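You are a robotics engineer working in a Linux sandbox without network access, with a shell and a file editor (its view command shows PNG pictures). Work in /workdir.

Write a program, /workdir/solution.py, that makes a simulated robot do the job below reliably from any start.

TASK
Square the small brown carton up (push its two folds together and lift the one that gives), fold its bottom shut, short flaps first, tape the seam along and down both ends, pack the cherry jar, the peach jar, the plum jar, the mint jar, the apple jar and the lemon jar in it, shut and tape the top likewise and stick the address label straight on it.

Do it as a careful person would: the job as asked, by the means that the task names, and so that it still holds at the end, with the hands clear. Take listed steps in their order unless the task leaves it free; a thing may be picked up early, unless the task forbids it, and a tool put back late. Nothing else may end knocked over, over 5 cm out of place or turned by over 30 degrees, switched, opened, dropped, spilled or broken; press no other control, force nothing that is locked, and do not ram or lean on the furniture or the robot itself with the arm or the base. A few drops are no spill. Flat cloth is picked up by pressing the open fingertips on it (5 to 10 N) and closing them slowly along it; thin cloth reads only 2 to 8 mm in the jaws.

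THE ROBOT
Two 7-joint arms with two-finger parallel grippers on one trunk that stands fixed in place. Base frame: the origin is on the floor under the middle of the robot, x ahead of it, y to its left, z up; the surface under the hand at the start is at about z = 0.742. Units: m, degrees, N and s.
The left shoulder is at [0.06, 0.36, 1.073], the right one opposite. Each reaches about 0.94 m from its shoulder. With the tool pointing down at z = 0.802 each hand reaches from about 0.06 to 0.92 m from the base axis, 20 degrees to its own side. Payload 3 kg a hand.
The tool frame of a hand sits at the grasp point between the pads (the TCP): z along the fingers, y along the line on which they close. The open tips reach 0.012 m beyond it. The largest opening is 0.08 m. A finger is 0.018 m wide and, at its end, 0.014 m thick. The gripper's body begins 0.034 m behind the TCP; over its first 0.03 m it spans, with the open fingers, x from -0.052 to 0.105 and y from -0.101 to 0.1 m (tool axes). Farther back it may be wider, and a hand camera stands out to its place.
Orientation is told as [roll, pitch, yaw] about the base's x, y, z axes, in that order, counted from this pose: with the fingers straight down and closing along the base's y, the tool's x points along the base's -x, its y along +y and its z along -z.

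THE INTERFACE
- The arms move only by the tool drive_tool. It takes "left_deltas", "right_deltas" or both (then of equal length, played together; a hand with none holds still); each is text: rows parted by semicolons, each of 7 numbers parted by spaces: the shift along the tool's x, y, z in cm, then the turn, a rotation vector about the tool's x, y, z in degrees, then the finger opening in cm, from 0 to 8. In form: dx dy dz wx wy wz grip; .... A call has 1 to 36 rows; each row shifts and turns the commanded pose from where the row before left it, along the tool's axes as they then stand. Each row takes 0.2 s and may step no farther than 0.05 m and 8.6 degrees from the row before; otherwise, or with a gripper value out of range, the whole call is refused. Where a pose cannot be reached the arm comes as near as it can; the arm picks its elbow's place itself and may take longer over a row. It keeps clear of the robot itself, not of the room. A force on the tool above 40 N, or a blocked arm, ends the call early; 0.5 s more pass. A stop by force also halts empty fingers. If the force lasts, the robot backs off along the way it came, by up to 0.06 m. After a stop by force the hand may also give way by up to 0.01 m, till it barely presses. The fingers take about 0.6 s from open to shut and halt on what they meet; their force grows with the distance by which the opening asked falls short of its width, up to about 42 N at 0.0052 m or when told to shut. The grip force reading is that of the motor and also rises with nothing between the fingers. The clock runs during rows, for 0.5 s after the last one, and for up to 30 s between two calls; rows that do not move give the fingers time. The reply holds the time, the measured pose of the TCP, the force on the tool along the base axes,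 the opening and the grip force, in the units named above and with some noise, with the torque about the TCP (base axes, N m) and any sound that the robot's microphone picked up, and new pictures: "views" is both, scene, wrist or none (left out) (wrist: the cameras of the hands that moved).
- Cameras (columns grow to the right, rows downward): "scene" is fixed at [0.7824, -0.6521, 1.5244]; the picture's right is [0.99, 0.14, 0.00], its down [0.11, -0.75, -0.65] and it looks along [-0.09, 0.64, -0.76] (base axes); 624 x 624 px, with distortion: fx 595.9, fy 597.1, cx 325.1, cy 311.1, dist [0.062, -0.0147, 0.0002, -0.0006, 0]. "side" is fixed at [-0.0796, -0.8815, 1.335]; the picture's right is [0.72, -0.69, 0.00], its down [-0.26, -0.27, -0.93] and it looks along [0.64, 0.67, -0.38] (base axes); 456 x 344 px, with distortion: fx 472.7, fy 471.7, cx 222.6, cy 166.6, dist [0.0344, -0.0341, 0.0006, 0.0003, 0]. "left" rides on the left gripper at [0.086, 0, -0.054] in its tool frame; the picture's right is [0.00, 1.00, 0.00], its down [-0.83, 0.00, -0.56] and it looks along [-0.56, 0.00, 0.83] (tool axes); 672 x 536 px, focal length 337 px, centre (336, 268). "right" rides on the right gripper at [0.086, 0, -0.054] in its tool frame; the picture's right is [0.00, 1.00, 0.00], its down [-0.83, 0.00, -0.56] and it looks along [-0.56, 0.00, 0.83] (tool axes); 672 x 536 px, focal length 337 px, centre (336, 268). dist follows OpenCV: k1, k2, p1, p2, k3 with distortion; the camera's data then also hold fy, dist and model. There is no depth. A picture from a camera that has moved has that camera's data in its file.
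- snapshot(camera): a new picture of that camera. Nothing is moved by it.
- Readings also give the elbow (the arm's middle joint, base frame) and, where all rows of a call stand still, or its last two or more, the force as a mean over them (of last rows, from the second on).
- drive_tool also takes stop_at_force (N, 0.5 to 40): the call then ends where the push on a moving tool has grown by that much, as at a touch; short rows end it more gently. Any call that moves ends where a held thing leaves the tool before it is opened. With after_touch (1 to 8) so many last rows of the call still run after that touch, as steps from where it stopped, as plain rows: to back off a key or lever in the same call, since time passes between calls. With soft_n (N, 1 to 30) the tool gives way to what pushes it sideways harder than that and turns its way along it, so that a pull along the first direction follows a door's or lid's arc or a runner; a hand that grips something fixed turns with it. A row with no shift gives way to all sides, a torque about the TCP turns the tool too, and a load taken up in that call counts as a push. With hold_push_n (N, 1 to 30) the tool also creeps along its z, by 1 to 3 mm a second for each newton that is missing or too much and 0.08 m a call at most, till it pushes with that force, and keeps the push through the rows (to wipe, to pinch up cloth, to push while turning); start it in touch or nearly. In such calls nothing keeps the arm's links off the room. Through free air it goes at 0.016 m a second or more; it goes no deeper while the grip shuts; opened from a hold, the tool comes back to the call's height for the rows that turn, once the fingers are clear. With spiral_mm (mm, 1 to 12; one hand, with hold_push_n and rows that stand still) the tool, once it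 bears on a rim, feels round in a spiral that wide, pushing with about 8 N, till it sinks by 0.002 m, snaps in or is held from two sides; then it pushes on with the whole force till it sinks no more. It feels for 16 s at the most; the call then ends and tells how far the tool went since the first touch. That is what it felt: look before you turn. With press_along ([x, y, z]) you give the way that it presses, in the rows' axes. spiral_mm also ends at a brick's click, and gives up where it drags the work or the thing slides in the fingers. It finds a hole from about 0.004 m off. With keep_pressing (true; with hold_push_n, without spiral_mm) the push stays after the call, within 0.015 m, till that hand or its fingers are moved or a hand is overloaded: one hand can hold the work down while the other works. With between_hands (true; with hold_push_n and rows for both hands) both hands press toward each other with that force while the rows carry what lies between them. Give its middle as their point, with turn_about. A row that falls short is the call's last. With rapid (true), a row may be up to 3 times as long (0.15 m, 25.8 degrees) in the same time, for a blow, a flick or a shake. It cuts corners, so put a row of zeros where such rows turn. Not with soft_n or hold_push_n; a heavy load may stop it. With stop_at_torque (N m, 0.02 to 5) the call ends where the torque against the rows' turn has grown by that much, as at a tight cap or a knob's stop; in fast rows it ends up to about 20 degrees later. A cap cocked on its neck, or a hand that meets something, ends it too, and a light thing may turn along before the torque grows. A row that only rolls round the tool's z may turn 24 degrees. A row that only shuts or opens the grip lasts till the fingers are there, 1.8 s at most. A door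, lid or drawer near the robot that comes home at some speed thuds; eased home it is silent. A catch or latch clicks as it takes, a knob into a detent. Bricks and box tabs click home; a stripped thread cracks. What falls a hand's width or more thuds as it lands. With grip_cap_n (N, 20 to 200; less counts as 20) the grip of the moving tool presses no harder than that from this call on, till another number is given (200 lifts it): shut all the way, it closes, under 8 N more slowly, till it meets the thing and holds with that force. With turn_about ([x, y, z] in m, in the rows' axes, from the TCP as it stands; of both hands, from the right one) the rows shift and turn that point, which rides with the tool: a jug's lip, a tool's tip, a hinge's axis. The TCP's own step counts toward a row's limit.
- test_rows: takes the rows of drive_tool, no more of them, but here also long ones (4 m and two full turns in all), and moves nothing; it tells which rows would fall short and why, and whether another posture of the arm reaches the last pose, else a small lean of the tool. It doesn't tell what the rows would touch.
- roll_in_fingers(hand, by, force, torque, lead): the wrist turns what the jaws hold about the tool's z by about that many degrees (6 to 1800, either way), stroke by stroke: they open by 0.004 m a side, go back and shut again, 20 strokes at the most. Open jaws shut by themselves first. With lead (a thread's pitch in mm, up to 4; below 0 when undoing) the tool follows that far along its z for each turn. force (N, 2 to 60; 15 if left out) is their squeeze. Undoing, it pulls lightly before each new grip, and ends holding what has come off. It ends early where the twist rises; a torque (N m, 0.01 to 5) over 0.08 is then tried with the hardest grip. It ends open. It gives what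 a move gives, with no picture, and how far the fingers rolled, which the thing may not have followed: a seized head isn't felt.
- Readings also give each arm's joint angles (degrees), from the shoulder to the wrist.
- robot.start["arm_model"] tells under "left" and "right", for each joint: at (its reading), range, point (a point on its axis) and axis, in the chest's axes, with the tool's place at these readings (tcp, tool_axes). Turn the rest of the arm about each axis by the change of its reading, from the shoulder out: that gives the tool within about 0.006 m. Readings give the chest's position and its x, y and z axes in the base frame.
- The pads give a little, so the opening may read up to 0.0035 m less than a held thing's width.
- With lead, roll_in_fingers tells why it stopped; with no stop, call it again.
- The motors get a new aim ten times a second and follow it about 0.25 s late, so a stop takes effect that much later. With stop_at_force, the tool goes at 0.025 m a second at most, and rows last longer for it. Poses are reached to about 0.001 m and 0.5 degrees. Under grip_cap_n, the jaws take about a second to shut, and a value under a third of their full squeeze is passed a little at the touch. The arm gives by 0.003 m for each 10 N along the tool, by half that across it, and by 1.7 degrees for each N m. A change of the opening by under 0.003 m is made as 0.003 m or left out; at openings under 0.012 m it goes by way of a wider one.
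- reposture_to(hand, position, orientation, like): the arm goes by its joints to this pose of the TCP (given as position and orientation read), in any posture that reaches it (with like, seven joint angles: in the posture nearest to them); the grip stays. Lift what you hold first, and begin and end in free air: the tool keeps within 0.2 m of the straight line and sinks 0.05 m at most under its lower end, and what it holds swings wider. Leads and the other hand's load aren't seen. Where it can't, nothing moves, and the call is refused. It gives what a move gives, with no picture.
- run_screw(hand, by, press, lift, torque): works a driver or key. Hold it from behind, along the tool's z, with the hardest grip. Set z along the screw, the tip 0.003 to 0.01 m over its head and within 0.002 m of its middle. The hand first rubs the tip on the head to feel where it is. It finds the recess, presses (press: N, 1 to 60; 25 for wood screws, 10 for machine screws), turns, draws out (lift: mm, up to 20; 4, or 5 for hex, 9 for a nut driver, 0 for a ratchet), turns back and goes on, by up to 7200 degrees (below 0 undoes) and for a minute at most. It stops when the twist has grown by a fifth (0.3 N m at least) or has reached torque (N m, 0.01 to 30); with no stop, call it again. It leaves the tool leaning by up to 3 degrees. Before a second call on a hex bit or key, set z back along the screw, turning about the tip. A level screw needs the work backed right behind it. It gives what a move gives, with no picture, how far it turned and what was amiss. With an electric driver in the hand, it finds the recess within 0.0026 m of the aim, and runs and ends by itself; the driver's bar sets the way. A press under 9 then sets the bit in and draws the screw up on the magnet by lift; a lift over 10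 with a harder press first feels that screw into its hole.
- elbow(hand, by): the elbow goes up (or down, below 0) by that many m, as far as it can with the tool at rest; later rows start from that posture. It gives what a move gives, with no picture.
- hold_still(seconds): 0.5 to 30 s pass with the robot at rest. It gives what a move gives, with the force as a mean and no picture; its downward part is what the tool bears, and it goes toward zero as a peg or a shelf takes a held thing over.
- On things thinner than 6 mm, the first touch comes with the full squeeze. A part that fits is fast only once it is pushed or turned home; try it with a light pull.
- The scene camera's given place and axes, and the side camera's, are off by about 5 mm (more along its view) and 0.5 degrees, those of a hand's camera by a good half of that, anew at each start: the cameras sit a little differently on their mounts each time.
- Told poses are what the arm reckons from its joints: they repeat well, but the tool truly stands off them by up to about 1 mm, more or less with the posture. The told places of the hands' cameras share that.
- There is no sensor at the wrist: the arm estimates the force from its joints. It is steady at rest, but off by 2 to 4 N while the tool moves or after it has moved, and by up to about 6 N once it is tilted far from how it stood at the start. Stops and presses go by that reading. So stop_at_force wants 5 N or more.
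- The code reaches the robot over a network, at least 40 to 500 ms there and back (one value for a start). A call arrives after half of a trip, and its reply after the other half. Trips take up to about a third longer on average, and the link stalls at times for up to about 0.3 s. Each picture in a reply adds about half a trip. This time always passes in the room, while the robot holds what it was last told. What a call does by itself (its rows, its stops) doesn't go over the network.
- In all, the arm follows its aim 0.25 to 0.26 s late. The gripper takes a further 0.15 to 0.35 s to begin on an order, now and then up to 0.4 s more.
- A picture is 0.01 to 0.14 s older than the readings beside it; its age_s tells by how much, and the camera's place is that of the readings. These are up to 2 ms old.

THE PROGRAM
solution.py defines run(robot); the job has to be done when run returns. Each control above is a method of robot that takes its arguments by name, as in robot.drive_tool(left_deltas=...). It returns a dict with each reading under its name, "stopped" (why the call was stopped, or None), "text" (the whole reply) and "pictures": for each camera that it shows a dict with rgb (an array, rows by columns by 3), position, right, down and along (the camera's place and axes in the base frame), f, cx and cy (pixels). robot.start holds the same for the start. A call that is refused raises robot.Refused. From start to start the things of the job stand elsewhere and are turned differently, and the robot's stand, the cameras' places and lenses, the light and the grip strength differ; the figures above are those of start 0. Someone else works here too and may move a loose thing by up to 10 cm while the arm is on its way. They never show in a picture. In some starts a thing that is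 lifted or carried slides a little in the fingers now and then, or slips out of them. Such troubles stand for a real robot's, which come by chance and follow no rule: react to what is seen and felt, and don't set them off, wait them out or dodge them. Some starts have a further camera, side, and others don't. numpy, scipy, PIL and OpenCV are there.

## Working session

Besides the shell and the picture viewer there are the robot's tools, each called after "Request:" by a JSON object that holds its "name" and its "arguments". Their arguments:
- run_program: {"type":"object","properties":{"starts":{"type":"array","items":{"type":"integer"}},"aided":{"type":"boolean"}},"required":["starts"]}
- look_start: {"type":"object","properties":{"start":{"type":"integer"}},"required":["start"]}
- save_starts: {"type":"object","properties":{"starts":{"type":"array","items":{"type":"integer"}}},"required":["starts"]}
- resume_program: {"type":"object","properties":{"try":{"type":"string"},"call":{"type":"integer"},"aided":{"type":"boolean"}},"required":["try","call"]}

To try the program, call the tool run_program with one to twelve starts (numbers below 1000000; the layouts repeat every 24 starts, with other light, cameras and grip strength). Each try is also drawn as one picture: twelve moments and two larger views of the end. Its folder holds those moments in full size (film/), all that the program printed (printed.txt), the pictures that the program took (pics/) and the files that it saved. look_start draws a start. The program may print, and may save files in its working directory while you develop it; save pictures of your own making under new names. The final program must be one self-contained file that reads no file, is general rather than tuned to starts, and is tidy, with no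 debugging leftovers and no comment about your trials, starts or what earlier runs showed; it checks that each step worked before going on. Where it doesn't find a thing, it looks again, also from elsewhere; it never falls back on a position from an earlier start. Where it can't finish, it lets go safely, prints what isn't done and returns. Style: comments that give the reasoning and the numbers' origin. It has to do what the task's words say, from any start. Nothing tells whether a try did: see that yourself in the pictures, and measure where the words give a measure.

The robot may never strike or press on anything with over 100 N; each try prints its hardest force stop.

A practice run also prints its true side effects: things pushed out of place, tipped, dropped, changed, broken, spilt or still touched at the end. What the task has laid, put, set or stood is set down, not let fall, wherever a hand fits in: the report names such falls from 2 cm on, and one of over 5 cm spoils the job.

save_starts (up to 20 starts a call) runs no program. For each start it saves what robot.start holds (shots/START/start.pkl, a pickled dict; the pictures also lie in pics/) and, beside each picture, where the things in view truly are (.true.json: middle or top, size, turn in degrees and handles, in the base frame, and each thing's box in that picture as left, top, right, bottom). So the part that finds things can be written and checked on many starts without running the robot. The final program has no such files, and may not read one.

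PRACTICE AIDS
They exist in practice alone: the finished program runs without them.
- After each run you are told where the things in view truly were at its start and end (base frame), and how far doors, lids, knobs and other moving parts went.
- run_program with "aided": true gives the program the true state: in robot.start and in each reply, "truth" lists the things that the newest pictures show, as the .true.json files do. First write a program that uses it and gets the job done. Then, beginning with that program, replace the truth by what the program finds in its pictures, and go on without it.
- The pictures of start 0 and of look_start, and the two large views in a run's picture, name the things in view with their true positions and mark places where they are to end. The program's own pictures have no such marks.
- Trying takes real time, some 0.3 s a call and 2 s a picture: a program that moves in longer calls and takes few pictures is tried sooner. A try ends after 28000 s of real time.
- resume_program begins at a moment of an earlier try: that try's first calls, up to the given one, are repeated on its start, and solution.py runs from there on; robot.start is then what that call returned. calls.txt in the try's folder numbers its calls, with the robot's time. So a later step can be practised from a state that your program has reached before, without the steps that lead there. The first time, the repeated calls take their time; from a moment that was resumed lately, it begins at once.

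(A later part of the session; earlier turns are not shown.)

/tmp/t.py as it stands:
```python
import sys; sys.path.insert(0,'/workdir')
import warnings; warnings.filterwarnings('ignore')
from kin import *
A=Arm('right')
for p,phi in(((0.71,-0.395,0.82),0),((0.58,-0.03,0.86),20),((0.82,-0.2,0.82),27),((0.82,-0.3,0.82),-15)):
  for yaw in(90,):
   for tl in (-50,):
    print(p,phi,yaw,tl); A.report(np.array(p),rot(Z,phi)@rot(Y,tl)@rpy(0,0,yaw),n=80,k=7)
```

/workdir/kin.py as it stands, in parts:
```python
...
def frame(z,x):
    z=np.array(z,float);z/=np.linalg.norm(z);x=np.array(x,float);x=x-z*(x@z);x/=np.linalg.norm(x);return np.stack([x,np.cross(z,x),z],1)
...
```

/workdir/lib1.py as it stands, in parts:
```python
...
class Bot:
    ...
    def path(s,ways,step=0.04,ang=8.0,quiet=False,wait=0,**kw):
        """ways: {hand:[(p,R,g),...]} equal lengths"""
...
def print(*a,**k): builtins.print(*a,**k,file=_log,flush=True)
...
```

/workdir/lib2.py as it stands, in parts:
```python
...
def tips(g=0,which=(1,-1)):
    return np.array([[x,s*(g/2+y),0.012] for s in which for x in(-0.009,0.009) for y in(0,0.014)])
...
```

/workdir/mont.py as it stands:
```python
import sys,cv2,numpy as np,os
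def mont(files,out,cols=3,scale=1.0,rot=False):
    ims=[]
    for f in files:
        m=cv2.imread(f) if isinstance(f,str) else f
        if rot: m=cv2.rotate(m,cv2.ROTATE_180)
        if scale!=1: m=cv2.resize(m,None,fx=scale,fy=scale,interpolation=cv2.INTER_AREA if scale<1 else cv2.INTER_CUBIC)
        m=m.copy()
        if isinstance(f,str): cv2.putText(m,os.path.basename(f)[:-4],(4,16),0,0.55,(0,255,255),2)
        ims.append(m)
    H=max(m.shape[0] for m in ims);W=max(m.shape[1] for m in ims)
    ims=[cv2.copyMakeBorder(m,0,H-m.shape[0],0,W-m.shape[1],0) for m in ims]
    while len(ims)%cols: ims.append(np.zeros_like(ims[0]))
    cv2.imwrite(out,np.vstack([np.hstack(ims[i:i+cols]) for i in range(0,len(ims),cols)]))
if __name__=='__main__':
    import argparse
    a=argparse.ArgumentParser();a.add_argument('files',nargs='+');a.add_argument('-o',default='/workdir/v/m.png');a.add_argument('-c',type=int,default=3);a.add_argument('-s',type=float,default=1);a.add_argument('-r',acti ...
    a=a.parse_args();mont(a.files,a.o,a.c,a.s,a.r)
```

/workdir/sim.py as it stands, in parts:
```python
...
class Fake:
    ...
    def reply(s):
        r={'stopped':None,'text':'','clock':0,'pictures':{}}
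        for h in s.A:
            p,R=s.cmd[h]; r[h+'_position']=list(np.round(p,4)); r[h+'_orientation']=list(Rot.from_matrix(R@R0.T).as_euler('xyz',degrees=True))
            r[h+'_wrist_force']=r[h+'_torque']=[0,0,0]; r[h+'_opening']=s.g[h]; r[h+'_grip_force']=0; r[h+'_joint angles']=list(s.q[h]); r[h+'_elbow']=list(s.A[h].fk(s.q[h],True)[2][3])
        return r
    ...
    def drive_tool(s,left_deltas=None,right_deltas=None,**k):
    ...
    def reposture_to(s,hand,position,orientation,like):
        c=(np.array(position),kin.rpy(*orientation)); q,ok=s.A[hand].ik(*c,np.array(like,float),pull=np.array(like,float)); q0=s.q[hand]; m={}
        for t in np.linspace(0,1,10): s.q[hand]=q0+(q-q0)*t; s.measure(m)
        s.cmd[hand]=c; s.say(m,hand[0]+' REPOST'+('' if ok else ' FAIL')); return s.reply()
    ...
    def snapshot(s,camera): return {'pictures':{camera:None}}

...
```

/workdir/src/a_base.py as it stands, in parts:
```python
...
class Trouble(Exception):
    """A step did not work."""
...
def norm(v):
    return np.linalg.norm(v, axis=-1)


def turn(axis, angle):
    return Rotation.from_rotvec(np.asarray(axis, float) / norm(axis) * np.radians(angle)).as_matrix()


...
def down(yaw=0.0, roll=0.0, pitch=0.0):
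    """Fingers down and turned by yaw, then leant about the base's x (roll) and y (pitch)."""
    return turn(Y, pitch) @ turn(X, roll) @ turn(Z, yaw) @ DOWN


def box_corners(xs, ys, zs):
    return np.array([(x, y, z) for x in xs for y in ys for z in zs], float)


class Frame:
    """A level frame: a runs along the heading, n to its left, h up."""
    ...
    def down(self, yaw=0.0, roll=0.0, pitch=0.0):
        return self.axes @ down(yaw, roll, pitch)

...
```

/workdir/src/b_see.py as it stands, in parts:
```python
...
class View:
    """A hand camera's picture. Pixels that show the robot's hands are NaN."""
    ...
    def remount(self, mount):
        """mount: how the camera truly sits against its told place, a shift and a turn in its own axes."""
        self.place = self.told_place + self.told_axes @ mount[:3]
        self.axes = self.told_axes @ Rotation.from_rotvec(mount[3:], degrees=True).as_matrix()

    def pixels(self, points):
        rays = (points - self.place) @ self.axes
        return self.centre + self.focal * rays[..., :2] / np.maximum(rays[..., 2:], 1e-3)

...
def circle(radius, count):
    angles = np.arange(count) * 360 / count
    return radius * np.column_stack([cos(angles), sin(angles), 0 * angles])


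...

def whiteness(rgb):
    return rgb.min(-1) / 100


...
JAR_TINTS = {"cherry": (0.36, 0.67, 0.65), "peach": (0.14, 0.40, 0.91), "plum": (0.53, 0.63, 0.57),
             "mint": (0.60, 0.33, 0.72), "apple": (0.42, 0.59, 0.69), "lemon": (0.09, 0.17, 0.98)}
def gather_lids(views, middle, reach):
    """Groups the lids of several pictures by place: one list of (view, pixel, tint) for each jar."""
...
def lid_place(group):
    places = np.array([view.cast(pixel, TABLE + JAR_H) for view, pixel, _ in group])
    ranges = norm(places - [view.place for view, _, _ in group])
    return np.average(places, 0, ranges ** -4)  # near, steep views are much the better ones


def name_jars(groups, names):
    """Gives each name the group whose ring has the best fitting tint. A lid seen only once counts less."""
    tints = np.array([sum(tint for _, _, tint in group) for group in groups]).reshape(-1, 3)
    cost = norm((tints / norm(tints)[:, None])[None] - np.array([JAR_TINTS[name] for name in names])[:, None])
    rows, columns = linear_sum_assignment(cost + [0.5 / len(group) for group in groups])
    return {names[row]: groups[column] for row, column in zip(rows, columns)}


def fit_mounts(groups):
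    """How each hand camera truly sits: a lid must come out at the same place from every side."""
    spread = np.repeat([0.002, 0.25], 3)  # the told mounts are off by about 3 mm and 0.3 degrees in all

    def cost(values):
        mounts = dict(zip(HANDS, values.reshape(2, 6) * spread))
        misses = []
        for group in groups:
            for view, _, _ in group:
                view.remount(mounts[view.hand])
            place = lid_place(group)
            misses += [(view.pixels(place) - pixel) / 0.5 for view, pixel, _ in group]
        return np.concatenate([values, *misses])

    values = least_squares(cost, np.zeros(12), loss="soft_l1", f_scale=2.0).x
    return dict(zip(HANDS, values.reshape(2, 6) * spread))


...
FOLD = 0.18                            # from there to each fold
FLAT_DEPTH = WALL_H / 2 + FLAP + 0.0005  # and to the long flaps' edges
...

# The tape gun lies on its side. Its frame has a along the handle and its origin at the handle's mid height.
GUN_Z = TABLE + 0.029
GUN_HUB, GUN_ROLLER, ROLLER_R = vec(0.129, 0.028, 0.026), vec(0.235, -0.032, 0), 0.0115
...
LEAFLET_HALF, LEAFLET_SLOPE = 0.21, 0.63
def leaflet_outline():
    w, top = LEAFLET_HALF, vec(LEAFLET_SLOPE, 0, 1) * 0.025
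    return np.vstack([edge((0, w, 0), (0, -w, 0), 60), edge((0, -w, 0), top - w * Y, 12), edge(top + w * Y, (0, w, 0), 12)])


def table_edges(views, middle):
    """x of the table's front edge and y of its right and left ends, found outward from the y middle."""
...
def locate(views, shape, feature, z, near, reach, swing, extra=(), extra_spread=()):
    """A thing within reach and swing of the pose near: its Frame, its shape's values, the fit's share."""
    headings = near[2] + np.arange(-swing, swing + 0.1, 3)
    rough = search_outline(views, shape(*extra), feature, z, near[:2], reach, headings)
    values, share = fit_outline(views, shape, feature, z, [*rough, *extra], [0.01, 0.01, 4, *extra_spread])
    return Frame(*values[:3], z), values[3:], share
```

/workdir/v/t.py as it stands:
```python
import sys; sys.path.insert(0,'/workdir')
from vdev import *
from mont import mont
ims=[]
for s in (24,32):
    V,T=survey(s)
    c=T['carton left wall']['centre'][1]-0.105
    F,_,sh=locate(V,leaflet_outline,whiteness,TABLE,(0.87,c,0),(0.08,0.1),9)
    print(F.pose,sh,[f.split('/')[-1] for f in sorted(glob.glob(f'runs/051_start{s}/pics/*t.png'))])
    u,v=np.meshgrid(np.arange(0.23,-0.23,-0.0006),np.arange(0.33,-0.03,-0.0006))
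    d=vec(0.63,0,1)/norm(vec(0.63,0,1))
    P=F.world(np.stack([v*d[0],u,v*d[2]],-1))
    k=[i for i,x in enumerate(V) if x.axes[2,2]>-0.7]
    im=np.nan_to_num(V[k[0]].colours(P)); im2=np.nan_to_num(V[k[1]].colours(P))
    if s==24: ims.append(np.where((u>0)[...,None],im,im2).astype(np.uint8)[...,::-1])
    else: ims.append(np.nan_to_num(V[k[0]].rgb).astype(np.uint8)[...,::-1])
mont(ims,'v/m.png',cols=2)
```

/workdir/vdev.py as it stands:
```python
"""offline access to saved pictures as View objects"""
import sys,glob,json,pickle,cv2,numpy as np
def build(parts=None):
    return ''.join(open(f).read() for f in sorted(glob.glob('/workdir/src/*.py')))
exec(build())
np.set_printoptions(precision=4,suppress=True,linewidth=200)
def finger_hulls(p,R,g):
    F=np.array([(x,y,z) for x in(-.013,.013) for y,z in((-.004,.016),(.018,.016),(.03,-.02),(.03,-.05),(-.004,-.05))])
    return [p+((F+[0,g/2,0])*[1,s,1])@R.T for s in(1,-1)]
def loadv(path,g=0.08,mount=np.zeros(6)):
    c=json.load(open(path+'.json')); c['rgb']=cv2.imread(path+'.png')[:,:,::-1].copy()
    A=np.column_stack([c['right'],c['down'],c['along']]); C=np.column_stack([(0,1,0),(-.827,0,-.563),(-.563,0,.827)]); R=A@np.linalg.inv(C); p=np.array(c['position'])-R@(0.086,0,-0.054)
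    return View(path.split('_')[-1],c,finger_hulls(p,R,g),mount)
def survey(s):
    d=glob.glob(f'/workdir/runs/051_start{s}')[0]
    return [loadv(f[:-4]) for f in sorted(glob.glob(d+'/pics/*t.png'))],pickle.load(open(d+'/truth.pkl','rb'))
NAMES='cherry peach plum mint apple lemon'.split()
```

View /workdir/v/m.png

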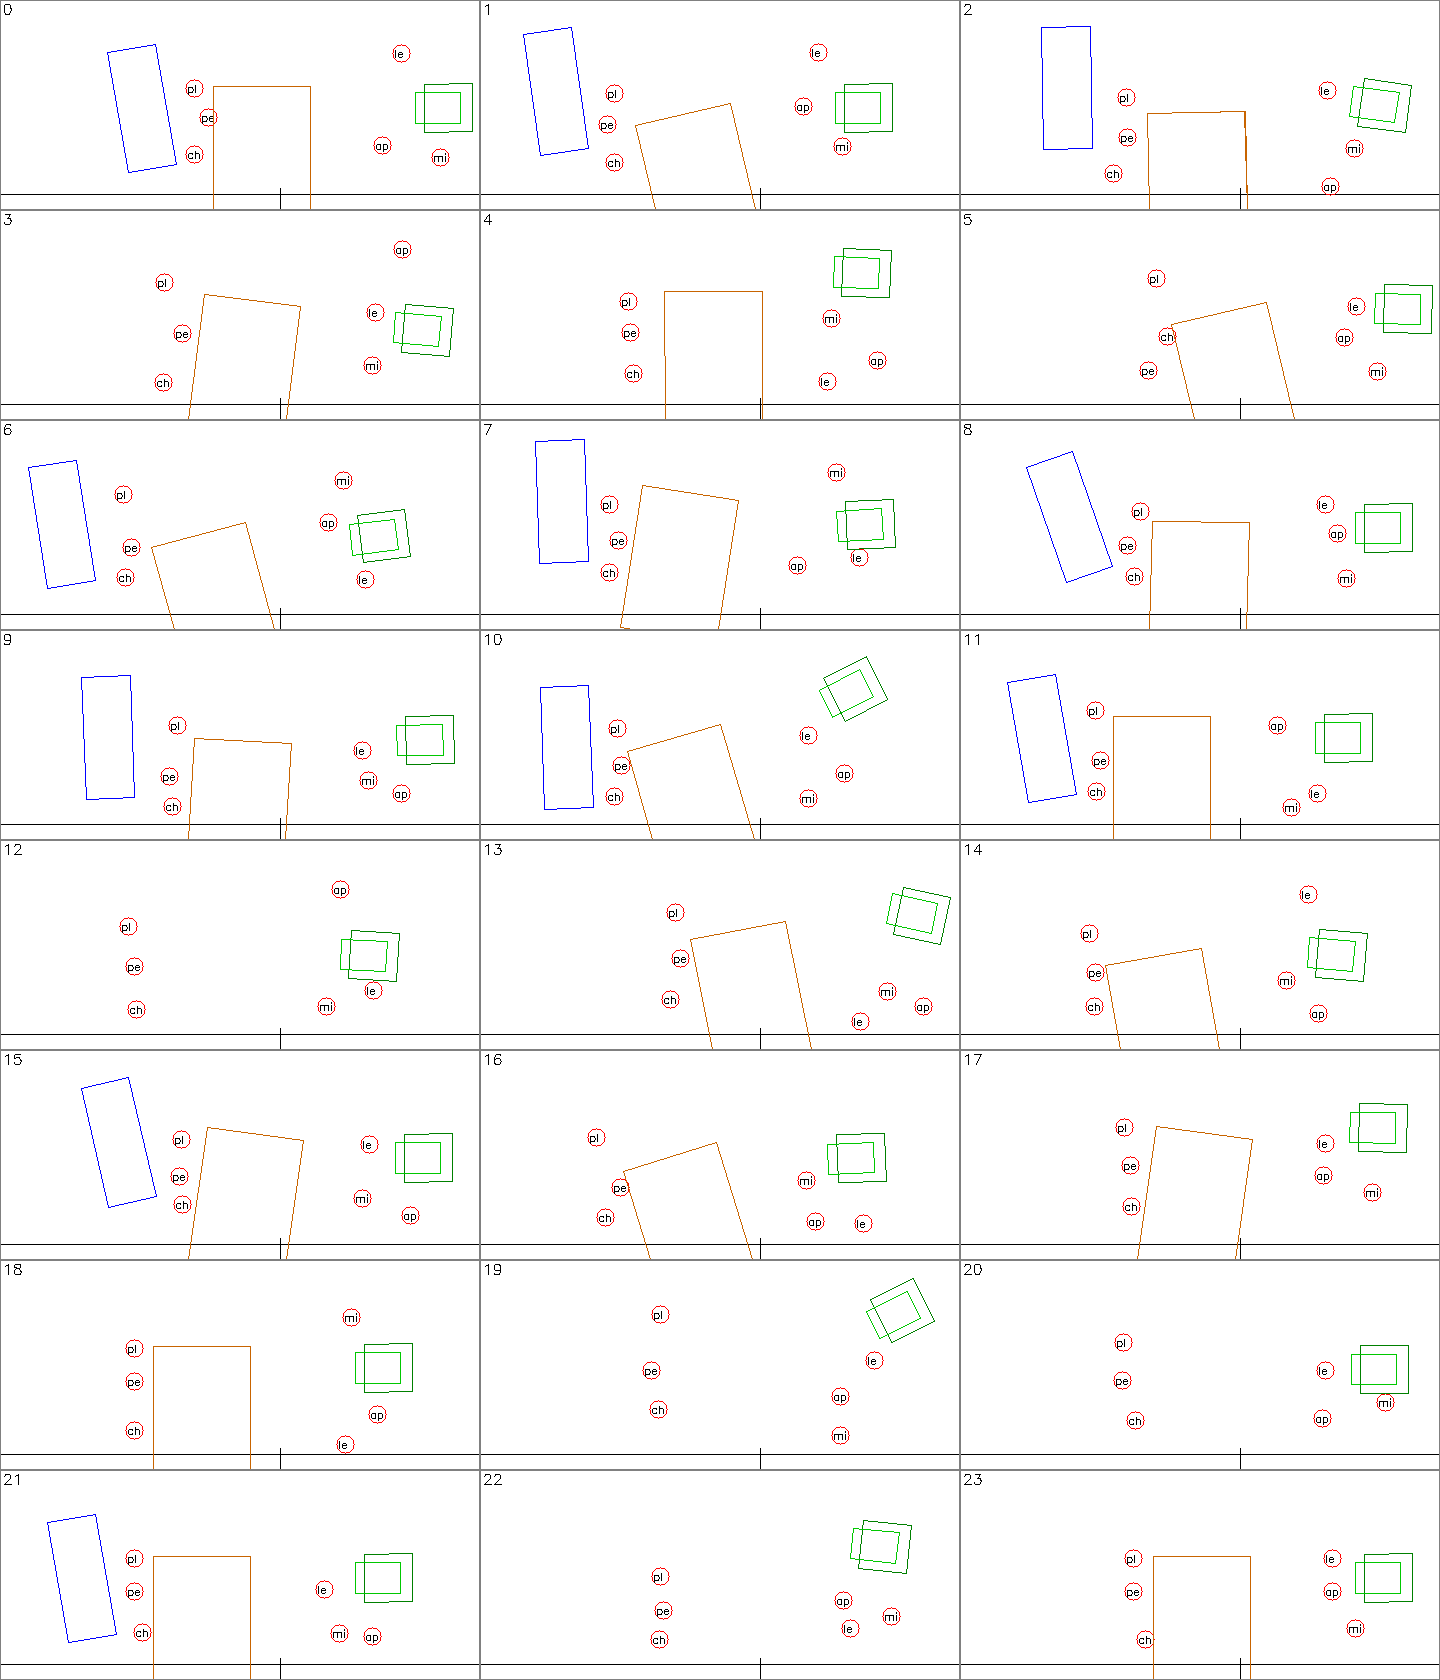

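```bash
cd /workdir; sed -i 's/k=\[i for.*/k=[0,1]/' v/t.py; python3 v/t.py
```

```text
[ 0.8794 -0.0307  1.0081] 0.4910394265232975 ['000_left.png', '000_right.png', '002_left.png', '003_right.png', '006_left.png', '007_right.png']
[0.9489 0.0562 2.4635] 0.255 ['000_left.png', '000_right.png', '002_left.png', '003_right.png', '006_left.png', '007_right.png']
```

View /workdir/v/m.png

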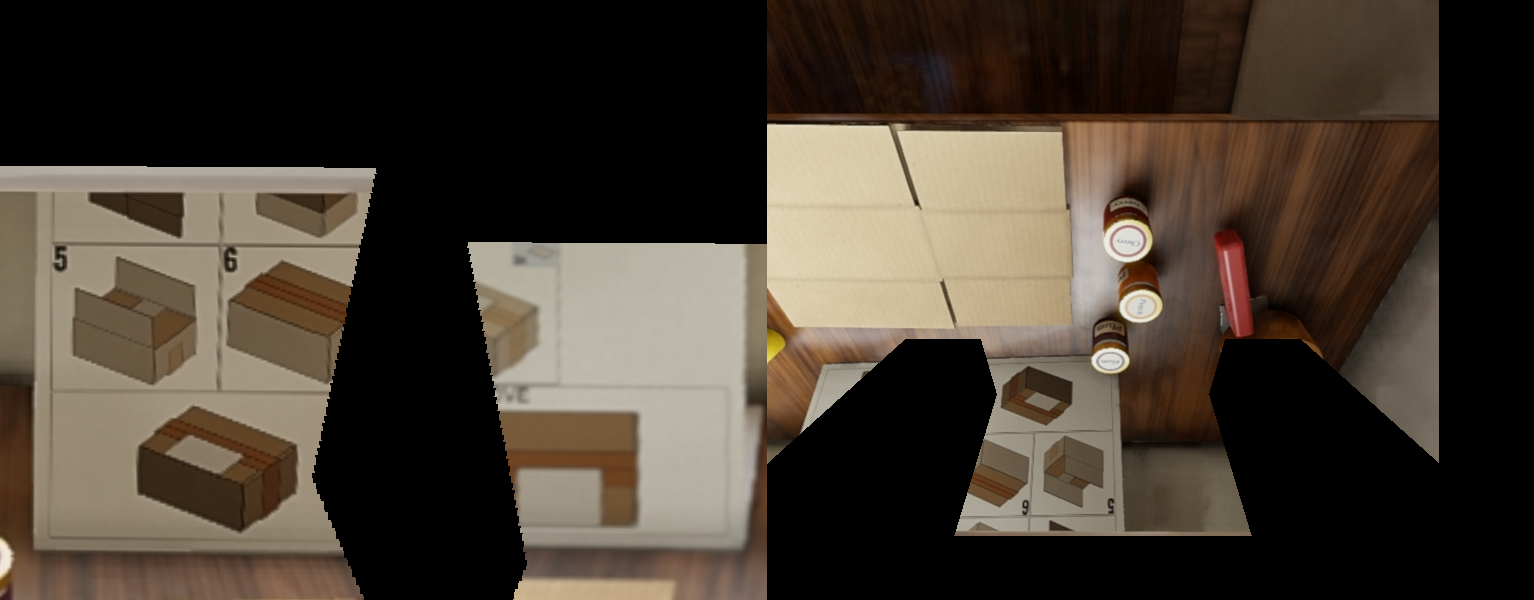

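```bash
cd /workdir; cat > src/c_arms.py <<'E'


# ---------------------------------------------------------------- moving

SHOULDER = {"left": vec(0.06, 0.36, 1.073), "right": vec(0.06, -0.36, 1.073)}


class Pose:
    """Where a hand is to be: the TCP's place, the tool's axes and the finger opening."""

    def __init__(self, place, axes, grip):
        self.place, self.axes, self.grip = np.array(place, float), axes, grip

    def __add__(self, shift):
        return Pose(self.place + shift, self.axes, self.grip)

    def __sub__(self, shift):
        return self + -shift

    def opened(self, grip):
        return Pose(self.place, self.axes, grip)

    def raised_to(self, z):
        return self + Z * max(z - self.place[2], 0)

    def turned(self, rotation, pivot):
        return Pose(pivot + rotation @ (self.place - pivot), rotation @ self.axes, self.grip)

    def world(self, points):
        return self.place + points @ self.axes.T


def point_at(place, point, axes, grip):
    """The pose that brings a point which rides with the tool to a place."""
    return Pose(place - axes @ point, axes, grip)


def touching(place, normal, axes, grip):
    """The pose in which the fingertips' nearest corners just touch a plane at a place."""
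    half = grip / 200
    corners = box_corners((-0.009, 0.009), (-half - 0.014, -half, half, half + 0.014), (TIP,)) @ axes.T
    heights = corners @ normal
    nearest = np.average(corners, 0, np.exp((heights.min() - heights) / 0.002))
    return Pose(place - nearest - normal * (heights.min() - nearest @ normal), axes, grip)


def hand_parts(grip):
    """The hand as convex parts in tool axes, from the robot's description and its pictures."""
    xs, half = (-0.009, 0.009), grip / 200
    finger = np.vstack([box_corners(xs, (half, half + 0.014), (TIP, 0)),
                        box_corners(xs, (half, half + 0.013, half + 0.026), (-0.02, -0.034))])
    boxes = [((-0.031, 0.031), (-0.05, 0.05), (-0.1, -0.034)), ((-0.022, 0.022), (-0.101, 0.101), (-0.1, -0.034)),
             ((-0.052, -0.028), (-0.016, 0.016), (-0.077, -0.04)),   # a lump opposite the camera
             ((0.079, 0.105), (-0.013, 0.013), (-0.075, -0.049)),    # the camera
             ((0.03, 0.08), (-0.01, 0.01), (-0.085, -0.07)),         # its bracket
             ((-0.045, 0.045), (-0.045, 0.045), (-0.25, -0.1))]      # the wrist
    return [finger, finger * (1, -1, 1)] + [
        box_corners(*(np.linspace(low, high, int((high - low) / 0.02) + 2) for low, high in box)) for box in boxes]


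def reaches(hand, pose, margin=0.0):
    """The wrist's centre lies 0.21 m behind the TCP, and the arm is stretched when it is 0.785 m from the shoulder."""
    return norm(pose.world(-0.21 * Z) - SHOULDER[hand]) < 0.785 - margin


def bearing(hand, place):
    away = place - SHOULDER[hand]
    return np.degrees(np.arctan2(away[1], away[0]))


def yaw_of(hand, pose):
    """The yaw of a hand that points about down, within the turn that its last joint allows (-209 to 119)."""
    yaw, middle = np.degrees(np.arctan2(-pose.axes[0, 1], pose.axes[1, 1])), bearing(hand, pose.place) - 45 * SIDE[hand]
    return middle + (yaw - middle + 180) % 360 - 180


class Arms:
    """Drives the hands through poses. Rows chain from the aim, not from the reading, so a push is kept up."""

    def __init__(self, robot):
        self.robot, self.reply = robot, robot.start
        self.aim = {hand: self.reading(hand) for hand in HANDS}
        self.mounts = {hand: np.zeros(6) for hand in HANDS}
        self.sounds = ""

    def reading(self, hand):
        axes = Rotation.from_euler("xyz", self.reply[hand + "_orientation"], degrees=True).as_matrix() @ DOWN
        return Pose(self.reply[hand + "_position"], axes, min(100 * self.opening(hand), 8))

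    def opening(self, hand):
        return max(self.reply[hand + "_opening"], 0)

    def lag(self, hand, point=np.zeros(3)):
        """How far a point of the tool stays from its aim: about 0.5 mm for each newton."""
        return self.reading(hand).world(point) - self.aim[hand].world(point)

    def note(self, reply, hands, expected_stop=False):
        self.reply = reply
        self.sounds += " ".join(line for line in reply["text"].split("\n") if "heard" in line)
        failed = reply["stopped"] or next((line for line in reply["text"].split("\n") if "short by" in line), None)
        for hand in hands if failed else ():
            self.aim[hand] = self.reading(hand).opened(self.aim[hand].grip)
        if failed and not (expected_stop and reply["stopped"]):
            raise Trouble(failed)

    def go(self, hand, *poses, **options):
        self.together({hand: poses}, **options)

    def both(self, poses_of, **options):
        self.together({hand: poses_of(hand) for hand in HANDS}, **options)

    def together(self, ways, step=0.04, swing=8.0, wait=0, **options):
        """Straight from pose to pose, at most step and swing a row, then wait rows at rest."""
        stops = {hand: [self.aim[hand]] for hand in ways}
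        for goals in zip(*ways.values()):
            legs = [(hand, stops[hand][-1], goal) for hand, goal in zip(ways, goals)]
            turns = [Rotation.from_matrix(start.axes.T @ goal.axes) for _, start, goal in legs]
            count = max(1, *(norm(goal.place - start.place) / step for _, start, goal in legs),
                        *(np.degrees(rotation.magnitude()) / swing for rotation in turns))
            for share in np.linspace(0, 1, int(np.ceil(count - 1e-6)) + 1)[1:]:
                for (hand, start, goal), rotation in zip(legs, turns):
                    axes = start.axes @ Rotation.from_rotvec(rotation.as_rotvec() * share).as_matrix()
                    stops[hand].append(Pose(start.place + (goal.place - start.place) * share, axes, goal.grip))
        stops = {hand: poses + poses[-1:] * wait for hand, poses in stops.items()}
        for first in range(0, len(next(iter(stops.values()))) - 1, 36):
            rows = {}
            for hand, poses in stops.items():
                part = poses[first:first + 37]
                rows[hand + "_deltas"] = "; ".join(map(self.row, part, part[1:]))
                self.aim[hand] = part[-1]
            self.note(self.robot.drive_tool(**rows, **options), ways, "stop_at_force" in options)
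            if self.reply["stopped"]:
                break

    @staticmethod
    def row(start, goal):
        rotation = Rotation.from_matrix(start.axes.T @ goal.axes).as_rotvec(degrees=True)
        return " ".join(f"{value:.4f}" for value in (*100 * (goal.place - start.place) @ start.axes, *rotation, goal.grip))

    def shift(self, hand, by, **options):
        self.go(hand, self.aim[hand] + by, **options)

    def set_grip(self, hand, grip, **options):
        self.go(hand, self.aim[hand].opened(grip), wait=2, **options)

    def repose(self, hand, pose, like=None):
        """Through free air by the joints, into the posture nearest to like; else elbow up."""
        if like is None:
            heading = -SIDE[hand] * bearing(hand, pose.place)
            like = (heading, 15, 0, 115, 0, 52, heading + SIDE[hand] * yaw_of(hand, pose))
        orientation = Rotation.from_matrix(pose.axes @ DOWN).as_euler("xyz", degrees=True)
        self.note(self.robot.reposture_to(hand=hand, position=pose.place.tolist(), orientation=orientation.tolist(),
                                          like=[float(angle) for angle in like]), [hand])
        self.aim[hand] = self.reading(hand).opened(self.aim[hand].grip)

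    def view(self, hand, picture, held=()):
        """A picture with both hands, the other forearm and what is held (corners in tool axes) blanked out."""
        margin = box_corners(*[(-0.004, 0.004)] * 3)
        hiding = [self.reading(hand).world(part) for part in held]
        for each in HANDS:
            pose = self.reading(each)
            hiding += [pose.world((part[:, None] + margin).reshape(-1, 3)) for part in hand_parts(pose.grip)]
            if each != hand:
                joints = (pose.world(-0.21 * Z), self.reply[each + "_elbow"])
                hiding.append(np.vstack([joint + box_corners(*[(-0.07, 0.07)] * 3) for joint in joints]))
        return View(hand, picture, hiding, self.mounts[hand])

    def look(self, *hands, held=()):
        return [self.view(hand, self.robot.snapshot(camera=hand)["pictures"][hand], held) for hand in hands]
E
cat > v/t.py <<'E'
import sys; sys.path.insert(0,'/workdir')
from vdev import *
def grey(rgb): return 2*(rgb[...,2]+rgb[...,1]-2*rgb[...,0])/(rgb.sum(-1)+60)
def g2(rgb): return (2*rgb[...,1]-1.4*rgb[...,0])/60
def g3(rgb): return grey(rgb)+whiteness(rgb)
for s in range(24,36):
    V,T=survey(s)
    c=T['carton left wall']['centre'][1]-0.105
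    print(s,end=' ')
    for f in (grey,g2,g3):
        F,_,sh=locate(V,leaflet_outline,f,TABLE,(0.87,c,0),(0.08,0.1),9)
        print('| %.3f %.3f %.1f %.2f'%(*F.pose,sh),end=' ')
    print('|',np.round(table_edges(V,c),3),round(c,3))
E
python3 v/t.py
```

```text
24 | 0.878 -0.036 0.8 0.41 | 0.879 -0.031 1.0 0.51 | 0.879 -0.031 0.9 0.48 | [ 0.548 -0.48   0.536] -0.03
25 | 0.868 0.140 -2.6 0.47 | 0.867 0.141 -2.6 0.57 | 0.868 0.140 -2.6 0.58 | [ 0.544 -0.332  0.686] 0.094
26 | 0.883 0.015 -0.1 0.65 | 0.883 0.017 -0.1 0.65 | 0.883 0.017 -0.1 0.64 | [ 0.524 -0.425  0.585] 0.033
27 | 0.865 -0.003 2.2 0.49 | 0.869 -0.004 1.1 0.56 | 0.869 -0.004 1.1 0.54 | [ 0.544 -0.341  0.581] 0.007
28 | 0.856 0.057 -0.4 0.52 | 0.857 0.058 -0.4 0.65 | 0.857 0.057 -0.3 0.63 | [ 0.544 -0.381  0.627] 0.041
29 | 0.857 -0.025 -2.3 0.26 | 0.860 -0.054 -1.1 0.68 | 0.860 -0.054 -1.1 0.64 | [ 0.546 -0.478  0.54 ] -0.048
30 | 0.877 0.120 0.0 0.55 | 0.878 0.119 -0.1 0.79 | 0.878 0.119 -0.1 0.77 | [ 0.546 -0.328  0.684] 0.1
31 | 0.879 0.101 -0.2 0.56 | 0.879 0.119 -0.2 0.71 | 0.879 0.109 -0.2 0.67 | [ 0.546 -0.322  0.688] 0.114
32 | 0.805 0.017 -2.9 0.15 | 0.949 0.057 2.9 0.24 | 0.949 0.055 2.6 0.24 | [ 0.544 -0.427  0.591] 0.025
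33 | 0.866 0.023 -2.7 0.50 | 0.867 0.022 -2.6 0.65 | 0.867 0.022 -2.6 0.58 | [ 0.546 -0.423  0.587] 0.025
34 | 0.853 0.155 -0.2 0.52 | 0.855 0.153 0.4 0.69 | 0.855 0.163 0.5 0.67 | [ 0.55  -0.328  0.688] 0.11
35 | 0.879 0.121 0.0 0.56 | 0.881 0.118 0.3 0.77 | 0.881 0.118 0.4 0.77 | [ 0.548 -0.326  0.682] 0.12
```

```bash
cd /workdir; cat >> vdev.py <<'E'
from mont import mont
def show(views,outlines=(),out='/workdir/v/m.png',cols=3,scale=0.7,rot=True):
    ims=[]
    for v in views:
        m=np.ascontiguousarray(np.nan_to_num(v.rgb,nan=60).astype(np.uint8)[...,::-1])
        for P in outlines:
            for u in v.pixels(P): cv2.circle(m,(int(np.clip(u[0],-99,999)),int(np.clip(u[1],-99,999))),1,(255,255,0),-1)
        ims.append(m)
    mont(ims,out,cols=cols,scale=scale,rot=rot)
E
cat > v/t.py <<'E'
import sys; sys.path.insert(0,'/workdir')
from vdev import *
V,T=survey(32)
show(V,[Frame(.87,.03,0,TABLE).world(leaflet_outline()[:,0])],scale=0.65)
E
python3 v/t.py
```

```text
(no output)
```

View /workdir/v/m.png

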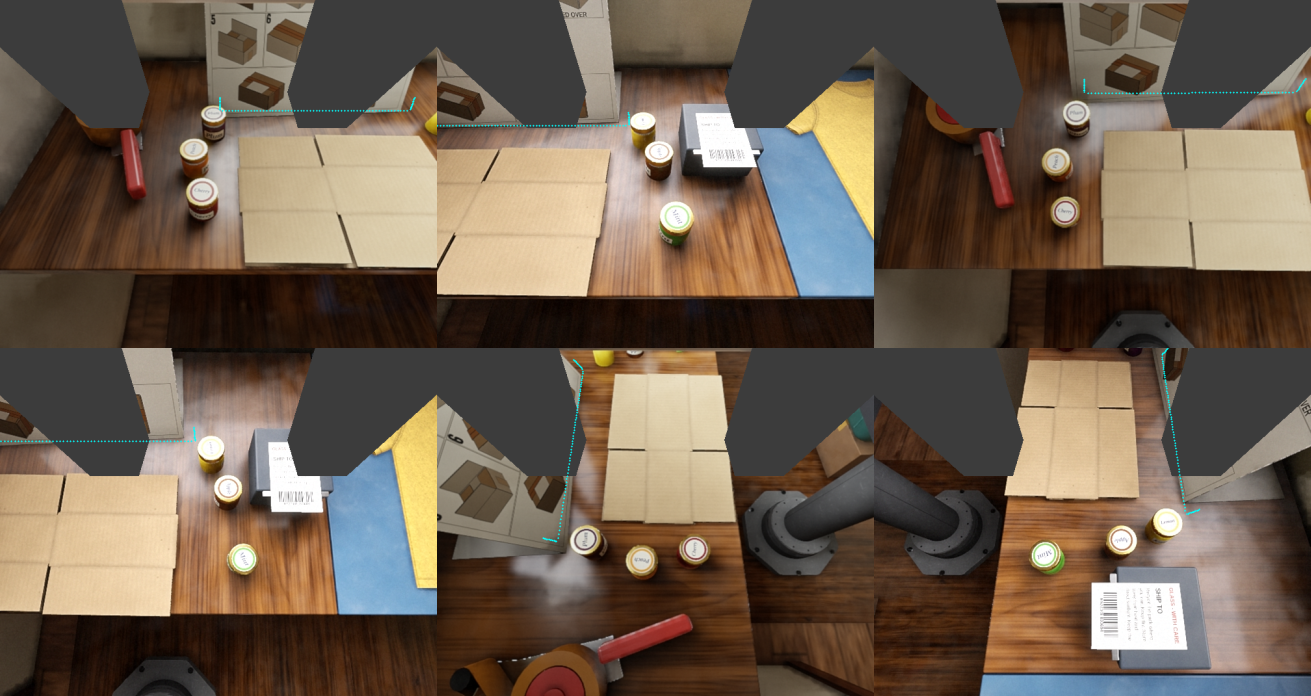

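```bash
cd /workdir; cat > src/d_room.py <<'E'


# ---------------------------------------------------------------- what stands where

def outside(frame, along, across, points):
    """The level distance of points from a rectangle in a frame."""
    local = frame.local(points)[..., :2]
    low, high = np.transpose([along, across])
    return norm(np.maximum(0, np.maximum(low - local, local - high)))


def upright_grip(place, yaw, lean, grip):
    """Leaning about the line on which the fingers close keeps the pads upright on a jar."""
    return Pose(place, turn(Z, yaw) @ down(pitch=-lean), grip)


class Room:
    """The things on the table as last seen, and the room that they leave for the hands."""

    def __init__(self):
        self.jars = {}  # the middles of the lids, for the jars that stand on the table
        self.gun = self.label = self.leaflet = None
        self.front = self.right = self.wall = None

    def clearance(self, points, but=()):
        """The least distance from points to the wall, the leaflet, the gun, the feeder and the jars."""
        def gap(level, top):
            return np.hypot(level, np.maximum(points[:, 2] - top, 0)).min()

        a, n, h = self.leaflet.local(points).T
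        ahead = np.maximum(LEAFLET_SLOPE * h - a, 0) / np.hypot(1, LEAFLET_SLOPE)
        return min(self.wall - points[:, 1].max(), np.hypot(ahead, np.maximum(abs(n) - LEAFLET_HALF, 0)).min(),
                   gap(outside(self.gun, (-0.06, 0.06), (-0.012, 0.012), points), GUN_Z + 0.018),
                   gap(outside(self.gun, (0.06, 0.25), (-0.05, 0.08), points), GUN_Z + 0.028),
                   gap(outside(self.label, (-LABEL_L / 2, 0.086), (-0.06, 0.06), points), LABEL_Z),
                   *(gap(np.maximum(norm((points - lid)[:, :2]) - JAR_R, 0), lid[2])
                     for name, lid in self.jars.items() if name not in but))

    def room_for(self, pose, but=()):
        return self.clearance(pose.world(np.vstack(hand_parts(pose.grip))), but)

    def jar_grip(self, hand, name, place, leans):
        """The handiest way for a hand to stand round a jar: (clearance, yaw, lean)."""
        best, best_score = (0.0, 0.0, 0.0), -np.inf
        for lean in leans:
            for twist in range(-105, 106, 15):
                yaw = bearing(hand, place) + twist
                pose = upright_grip(place, yaw, lean, JAR_OPEN)
                if reaches(hand, pose, 0.02):
                    free = self.room_for(pose, [name])
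                    # Beyond 12 mm more room is of no use; then the least twist and lean win.
                    score = min(free, 0.012) - 2e-5 * abs(twist) - 1e-4 * lean
                    if score > best_score:
                        best, best_score = (free, yaw, lean), score
        return best

    def notice_jars(self, views, middle, reach, ignore=lambda place: False):
        """Takes the jars' places from new pictures, also of those that were moved. Returns the names seen."""
        seen, strays = {}, []
        for group in gather_lids(views, middle, reach):
            place = lid_place(group)
            known = [name for name, lid in self.jars.items() if norm(lid - place) < 0.015]
            if known:
                seen[known[0]] = place
            elif not ignore(place):
                strays.append(group)
        missing = [name for name in self.jars if name not in seen]
        for name, group in name_jars(strays, missing, self.jars).items():
            if norm(lid_place(group) - self.jars[name]) < 0.13:  # things are moved by 0.1 m at most
                seen[name] = lid_place(group)
        self.jars.update(seen)
        return list(seen)


JAR_OPEN = 6.4     # 9 mm to spare on each side of a jar
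PARK_GRIP = -0.008  # the TCP over the lid when a jar is set aside,
PACK_GRIP = 0.004   # and when it is packed: the hand's body must stay above the carton's rim
E
cat > src/e_poses.py <<'E'


# ---------------------------------------------------------------- the hands on the carton
# A standing carton's frame has a along the seam, away from the robot, and h = 0 at the long flaps' creases.

BOTTOM_UP = TABLE + FLAP + WALL_H + 0.0005  # it stands on its open top flaps
UPRIGHT = TABLE + WALL_H + 0.0025           # it stands on its shut bottom
PINCH = 0.058                               # a flap is pinched this far from its crease


def squeeze_poses(flat, angle, push, heights):
    """Both hands at the folds of the lying carton when it is open by angle, each aimed push into it.

    The left fingers, shut, block the left fold with the edge of their tips. The right hand hooks the
    right fold with one finger and lifts it round the lower end of the right wall.
    """
    # The rising left wall passes under the lump on the left hand, which then backs off and serves as its stop.
    back = max(0, 0.04 - 0.055 * cos(angle) / sin(angle))
    # The hook stays a little below the fold, so that it cannot slip over it.
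    lift = 0.15 * (sin(angle) - sin(2)) - np.interp(angle, [20, 60, 90], [0, 0.004, 0.006])
    inward = 0.15 * (1 - cos(angle)) - np.interp(angle, [10, 90], [0, 0.003])
    return {"left": point_at(flat.at(0, FOLD + back - push, heights["left"]), vec(-0.009, 0, TIP), flat.down(-90, -4), 0),
            "right": point_at(flat.at(0, inward + push - FOLD, heights["right"] + lift), vec(0, -0.04, TIP),
                              flat.down(0, 15), 8)}


def shear_pose(box, hand, angle, offset, lean, grip):
    """A hand on the long flap of a standing carton whose corners stand at angle, offset along that flap.

    The flap is bent outward by lean, or the two hands would not get past each other.
    """
    side = SIDE[hand]
    crease = box.at(side * HALF_W * cos(angle) + offset, side * HALF_W * sin(angle))
    return Pose(crease + PINCH * Z, box.down(), grip).turned(turn(box.along, -side * lean), crease)


def flap_way(outward, angle):
    """Along a flap from its crease, and out of its outer face. At 0 it is upright, at 90 shut."""
    return Z * cos(angle) - outward * sin(angle), outward * cos(angle) + Z * sin(angle)


def on_flap(crease, outward, angle, distance, axes, grip, face=1):
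    along, normal = flap_way(outward, angle)
    return touching(crease + along * distance + face * normal * CARD / 2, face * normal, axes, grip)


def splay_pose(box, hand, angle):
    """Shut fingers on the inner face of a long flap."""
    side = SIDE[hand]
    axes = box.down(-90 * side, -side * np.interp(angle, [-40, 10], [0, 15]))
    return on_flap(box.at(0, side * HALF_W), side * box.left, angle, 0.06, axes, 0, face=-1)


def crease_pose(box, skew, hand, angle):
    """Shut fingers on the outer face of a short flap: the left hand on the far one, the right on the near one."""
    side = SIDE[hand]
    if hand == "left":
        axes = box.down(-180, -np.interp(angle, [0, 80], [18, 12]))
    else:
        axes = box.down(0, np.interp(angle, [0, 80], [10, 8]), -20)
    # As the hands come together each keeps to its own side. The short flaps' creases lie a card lower.
    crease = box.at(side * HALF_L, side * np.interp(angle, [50, 95], [0, 0.022]), -0.0035)
    distance = np.interp(angle, [-20, 20, 100], [0.063, 0.055, 0.047])
    return on_flap(crease, side * turn(Z, -skew) @ box.along, angle, distance, axes, 0)


def fold_pose(box, hand, angle):
    """Open fingers on the outer face of a long flap. A flap that is spread far rides on their sides."""
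    side, left = SIDE[hand], hand == "left"
    outward, steep = side * box.left, max(angle, -30)
    crease = box.at(-0.025 if left else 0.035, side * HALF_W)
    crease = crease + FLAP * (flap_way(outward, angle)[0] - flap_way(outward, steep)[0])
    axes = box.down(-90 * side, -side * np.interp(angle, [0, 80], [30, 40 if left else 42]))
    return on_flap(crease, outward, steep, np.interp(angle, [-30, 20], [0.062, 0.042 if left else 0.05]), axes, 8)


def rim_pose(box, n, lean):
    """The right hand's open fingers on the carton's top, by its right wall."""
    return touching(box.at(0, n, CARD / 2), Z, box.down(90, lean), 8)


def clamp_pose(hand, middle, heading, roll, push):
    """A level hand whose open fingertips press flat on a long wall, where their pads grip."""
    side, axes = SIDE[hand], turn(Z, heading) @ turn(Y, roll)
    place = middle + axes @ Y * side * (HALF_W + CARD / 2 + TIP - push)
    return Pose(place, axes @ np.column_stack([-Z, side * X, -side * Y]), 4)


GUN_GRIP = 0.05  # along the handle, near the gun's balance point
ROLLER = vec(GUN_ROLLER[0] - GUN_GRIP, -GUN_ROLLER[1], 0)  # in the axes of the hand that holds the gun


def gun_pose(box, a, h, pitch, n=0.0):
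    """The left hand with the gun's roller at a place. At pitch 90 the gun points down, at more back to the robot."""
    nose = box.along * cos(pitch) - Z * sin(pitch)
    return point_at(box.at(a, n, h), ROLLER, np.column_stack([nose, np.cross(-box.left, nose), -box.left]), 0)


def label_pose(tip, heading, grip):
    """The right hand, 37 degrees from level and closing up and down, with its fingertips at a place."""
    return point_at(tip, TIP * Z, turn(Z, heading) @ down(90, 0, 37 - 90), grip)
E
python3 - <<'E'
import re
p='/workdir/src/b_see.py'; s=open(p).read()
old=s[s.index('def name_jars'):s.index('def fit_mounts')]
new='''def name_jars(groups, names, places=None):
    """Gives each name the group whose ring has the best fitting tint, and which is near its old place."""
    if not groups or not names:
        return {}
    tints = np.array([sum(tint for _, _, tint in group) for group in groups])
    cost = norm((tints / norm(tints)[:, None])[None] - np.array([JAR_TINTS[name] for name in names])[:, None])
    cost += [0.5 / len(group) for group in groups]  # a lid that one picture alone shows may be none
    if places:
        cost += [[norm(lid_place(group) - places[name]) > 0.13 for group in groups] for name in names]
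    return {names[row]: groups[column] for row, column in zip(*linear_sum_assignment(cost))}


'''
s=s.replace(old,new)
s=s.replace('''def whiteness(rgb):''','''def greyness(rgb):
    """Grey paper against reddish wood."""
    return (2 * rgb[..., 1] - 1.4 * rgb[..., 0]) / 60


def whiteness(rgb):''')
open(p,'w').write(s)
E
cat > src/f_job.py <<'E'


# ---------------------------------------------------------------- the job

# Survey stations: x, distance to each side, z, yaw (camera outward), roll (outward), pitch.
STATIONS = ((0.70, 0.225, 1.05, 0, 0, 0), (0.68, 0.225, 1.05, 0, 0, 22), (0.70, 0.27, 1.04, 90, 15, 0))
# Where the jars go, in the task's order: a, n, the hand's yaw and lean, and the side to which the jar is
# then pushed. The hand cannot reach the corners, and the middle ones go first, while there is room for it.
SLOTS = ((0, -0.027, -50, 0, 0), (0, 0.027, -50, 0, 0), (0.05, 0.015, 0, 5, 1),
         (0.05, -0.015, 0, 5, 0), (-0.05, -0.015, 180, 5, -1), (-0.05, 0.015, 180, 5, 0))


class Job:
    def __init__(self, robot):
        self.arms, self.room = Arms(robot), Room()
        self.flat, self.angle = None, 2.0  # the lying carton and how far it is open
        self.work = None                   # where it is to stand
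        self.box, self.skew = None, 0.0    # the standing carton and how far it is out of square
        self.spread = (-85, -85)           # the angles at which its long flaps rest

    def withdraw(self, *hands):
        """Up, and back to the hand's own side."""
        for hand in hands:
            self.arms.go(hand, self.arms.aim[hand].raised_to(0.98))
            y = min(self.work.origin[1] + 0.3 * SIDE[hand], self.room.wall - 0.22)
            self.arms.repose(hand, Pose((0.52, y, 1.07), DOWN, 8))

    # ------------------------------------------------------------ finding things

    def survey(self):
        arms = self.arms
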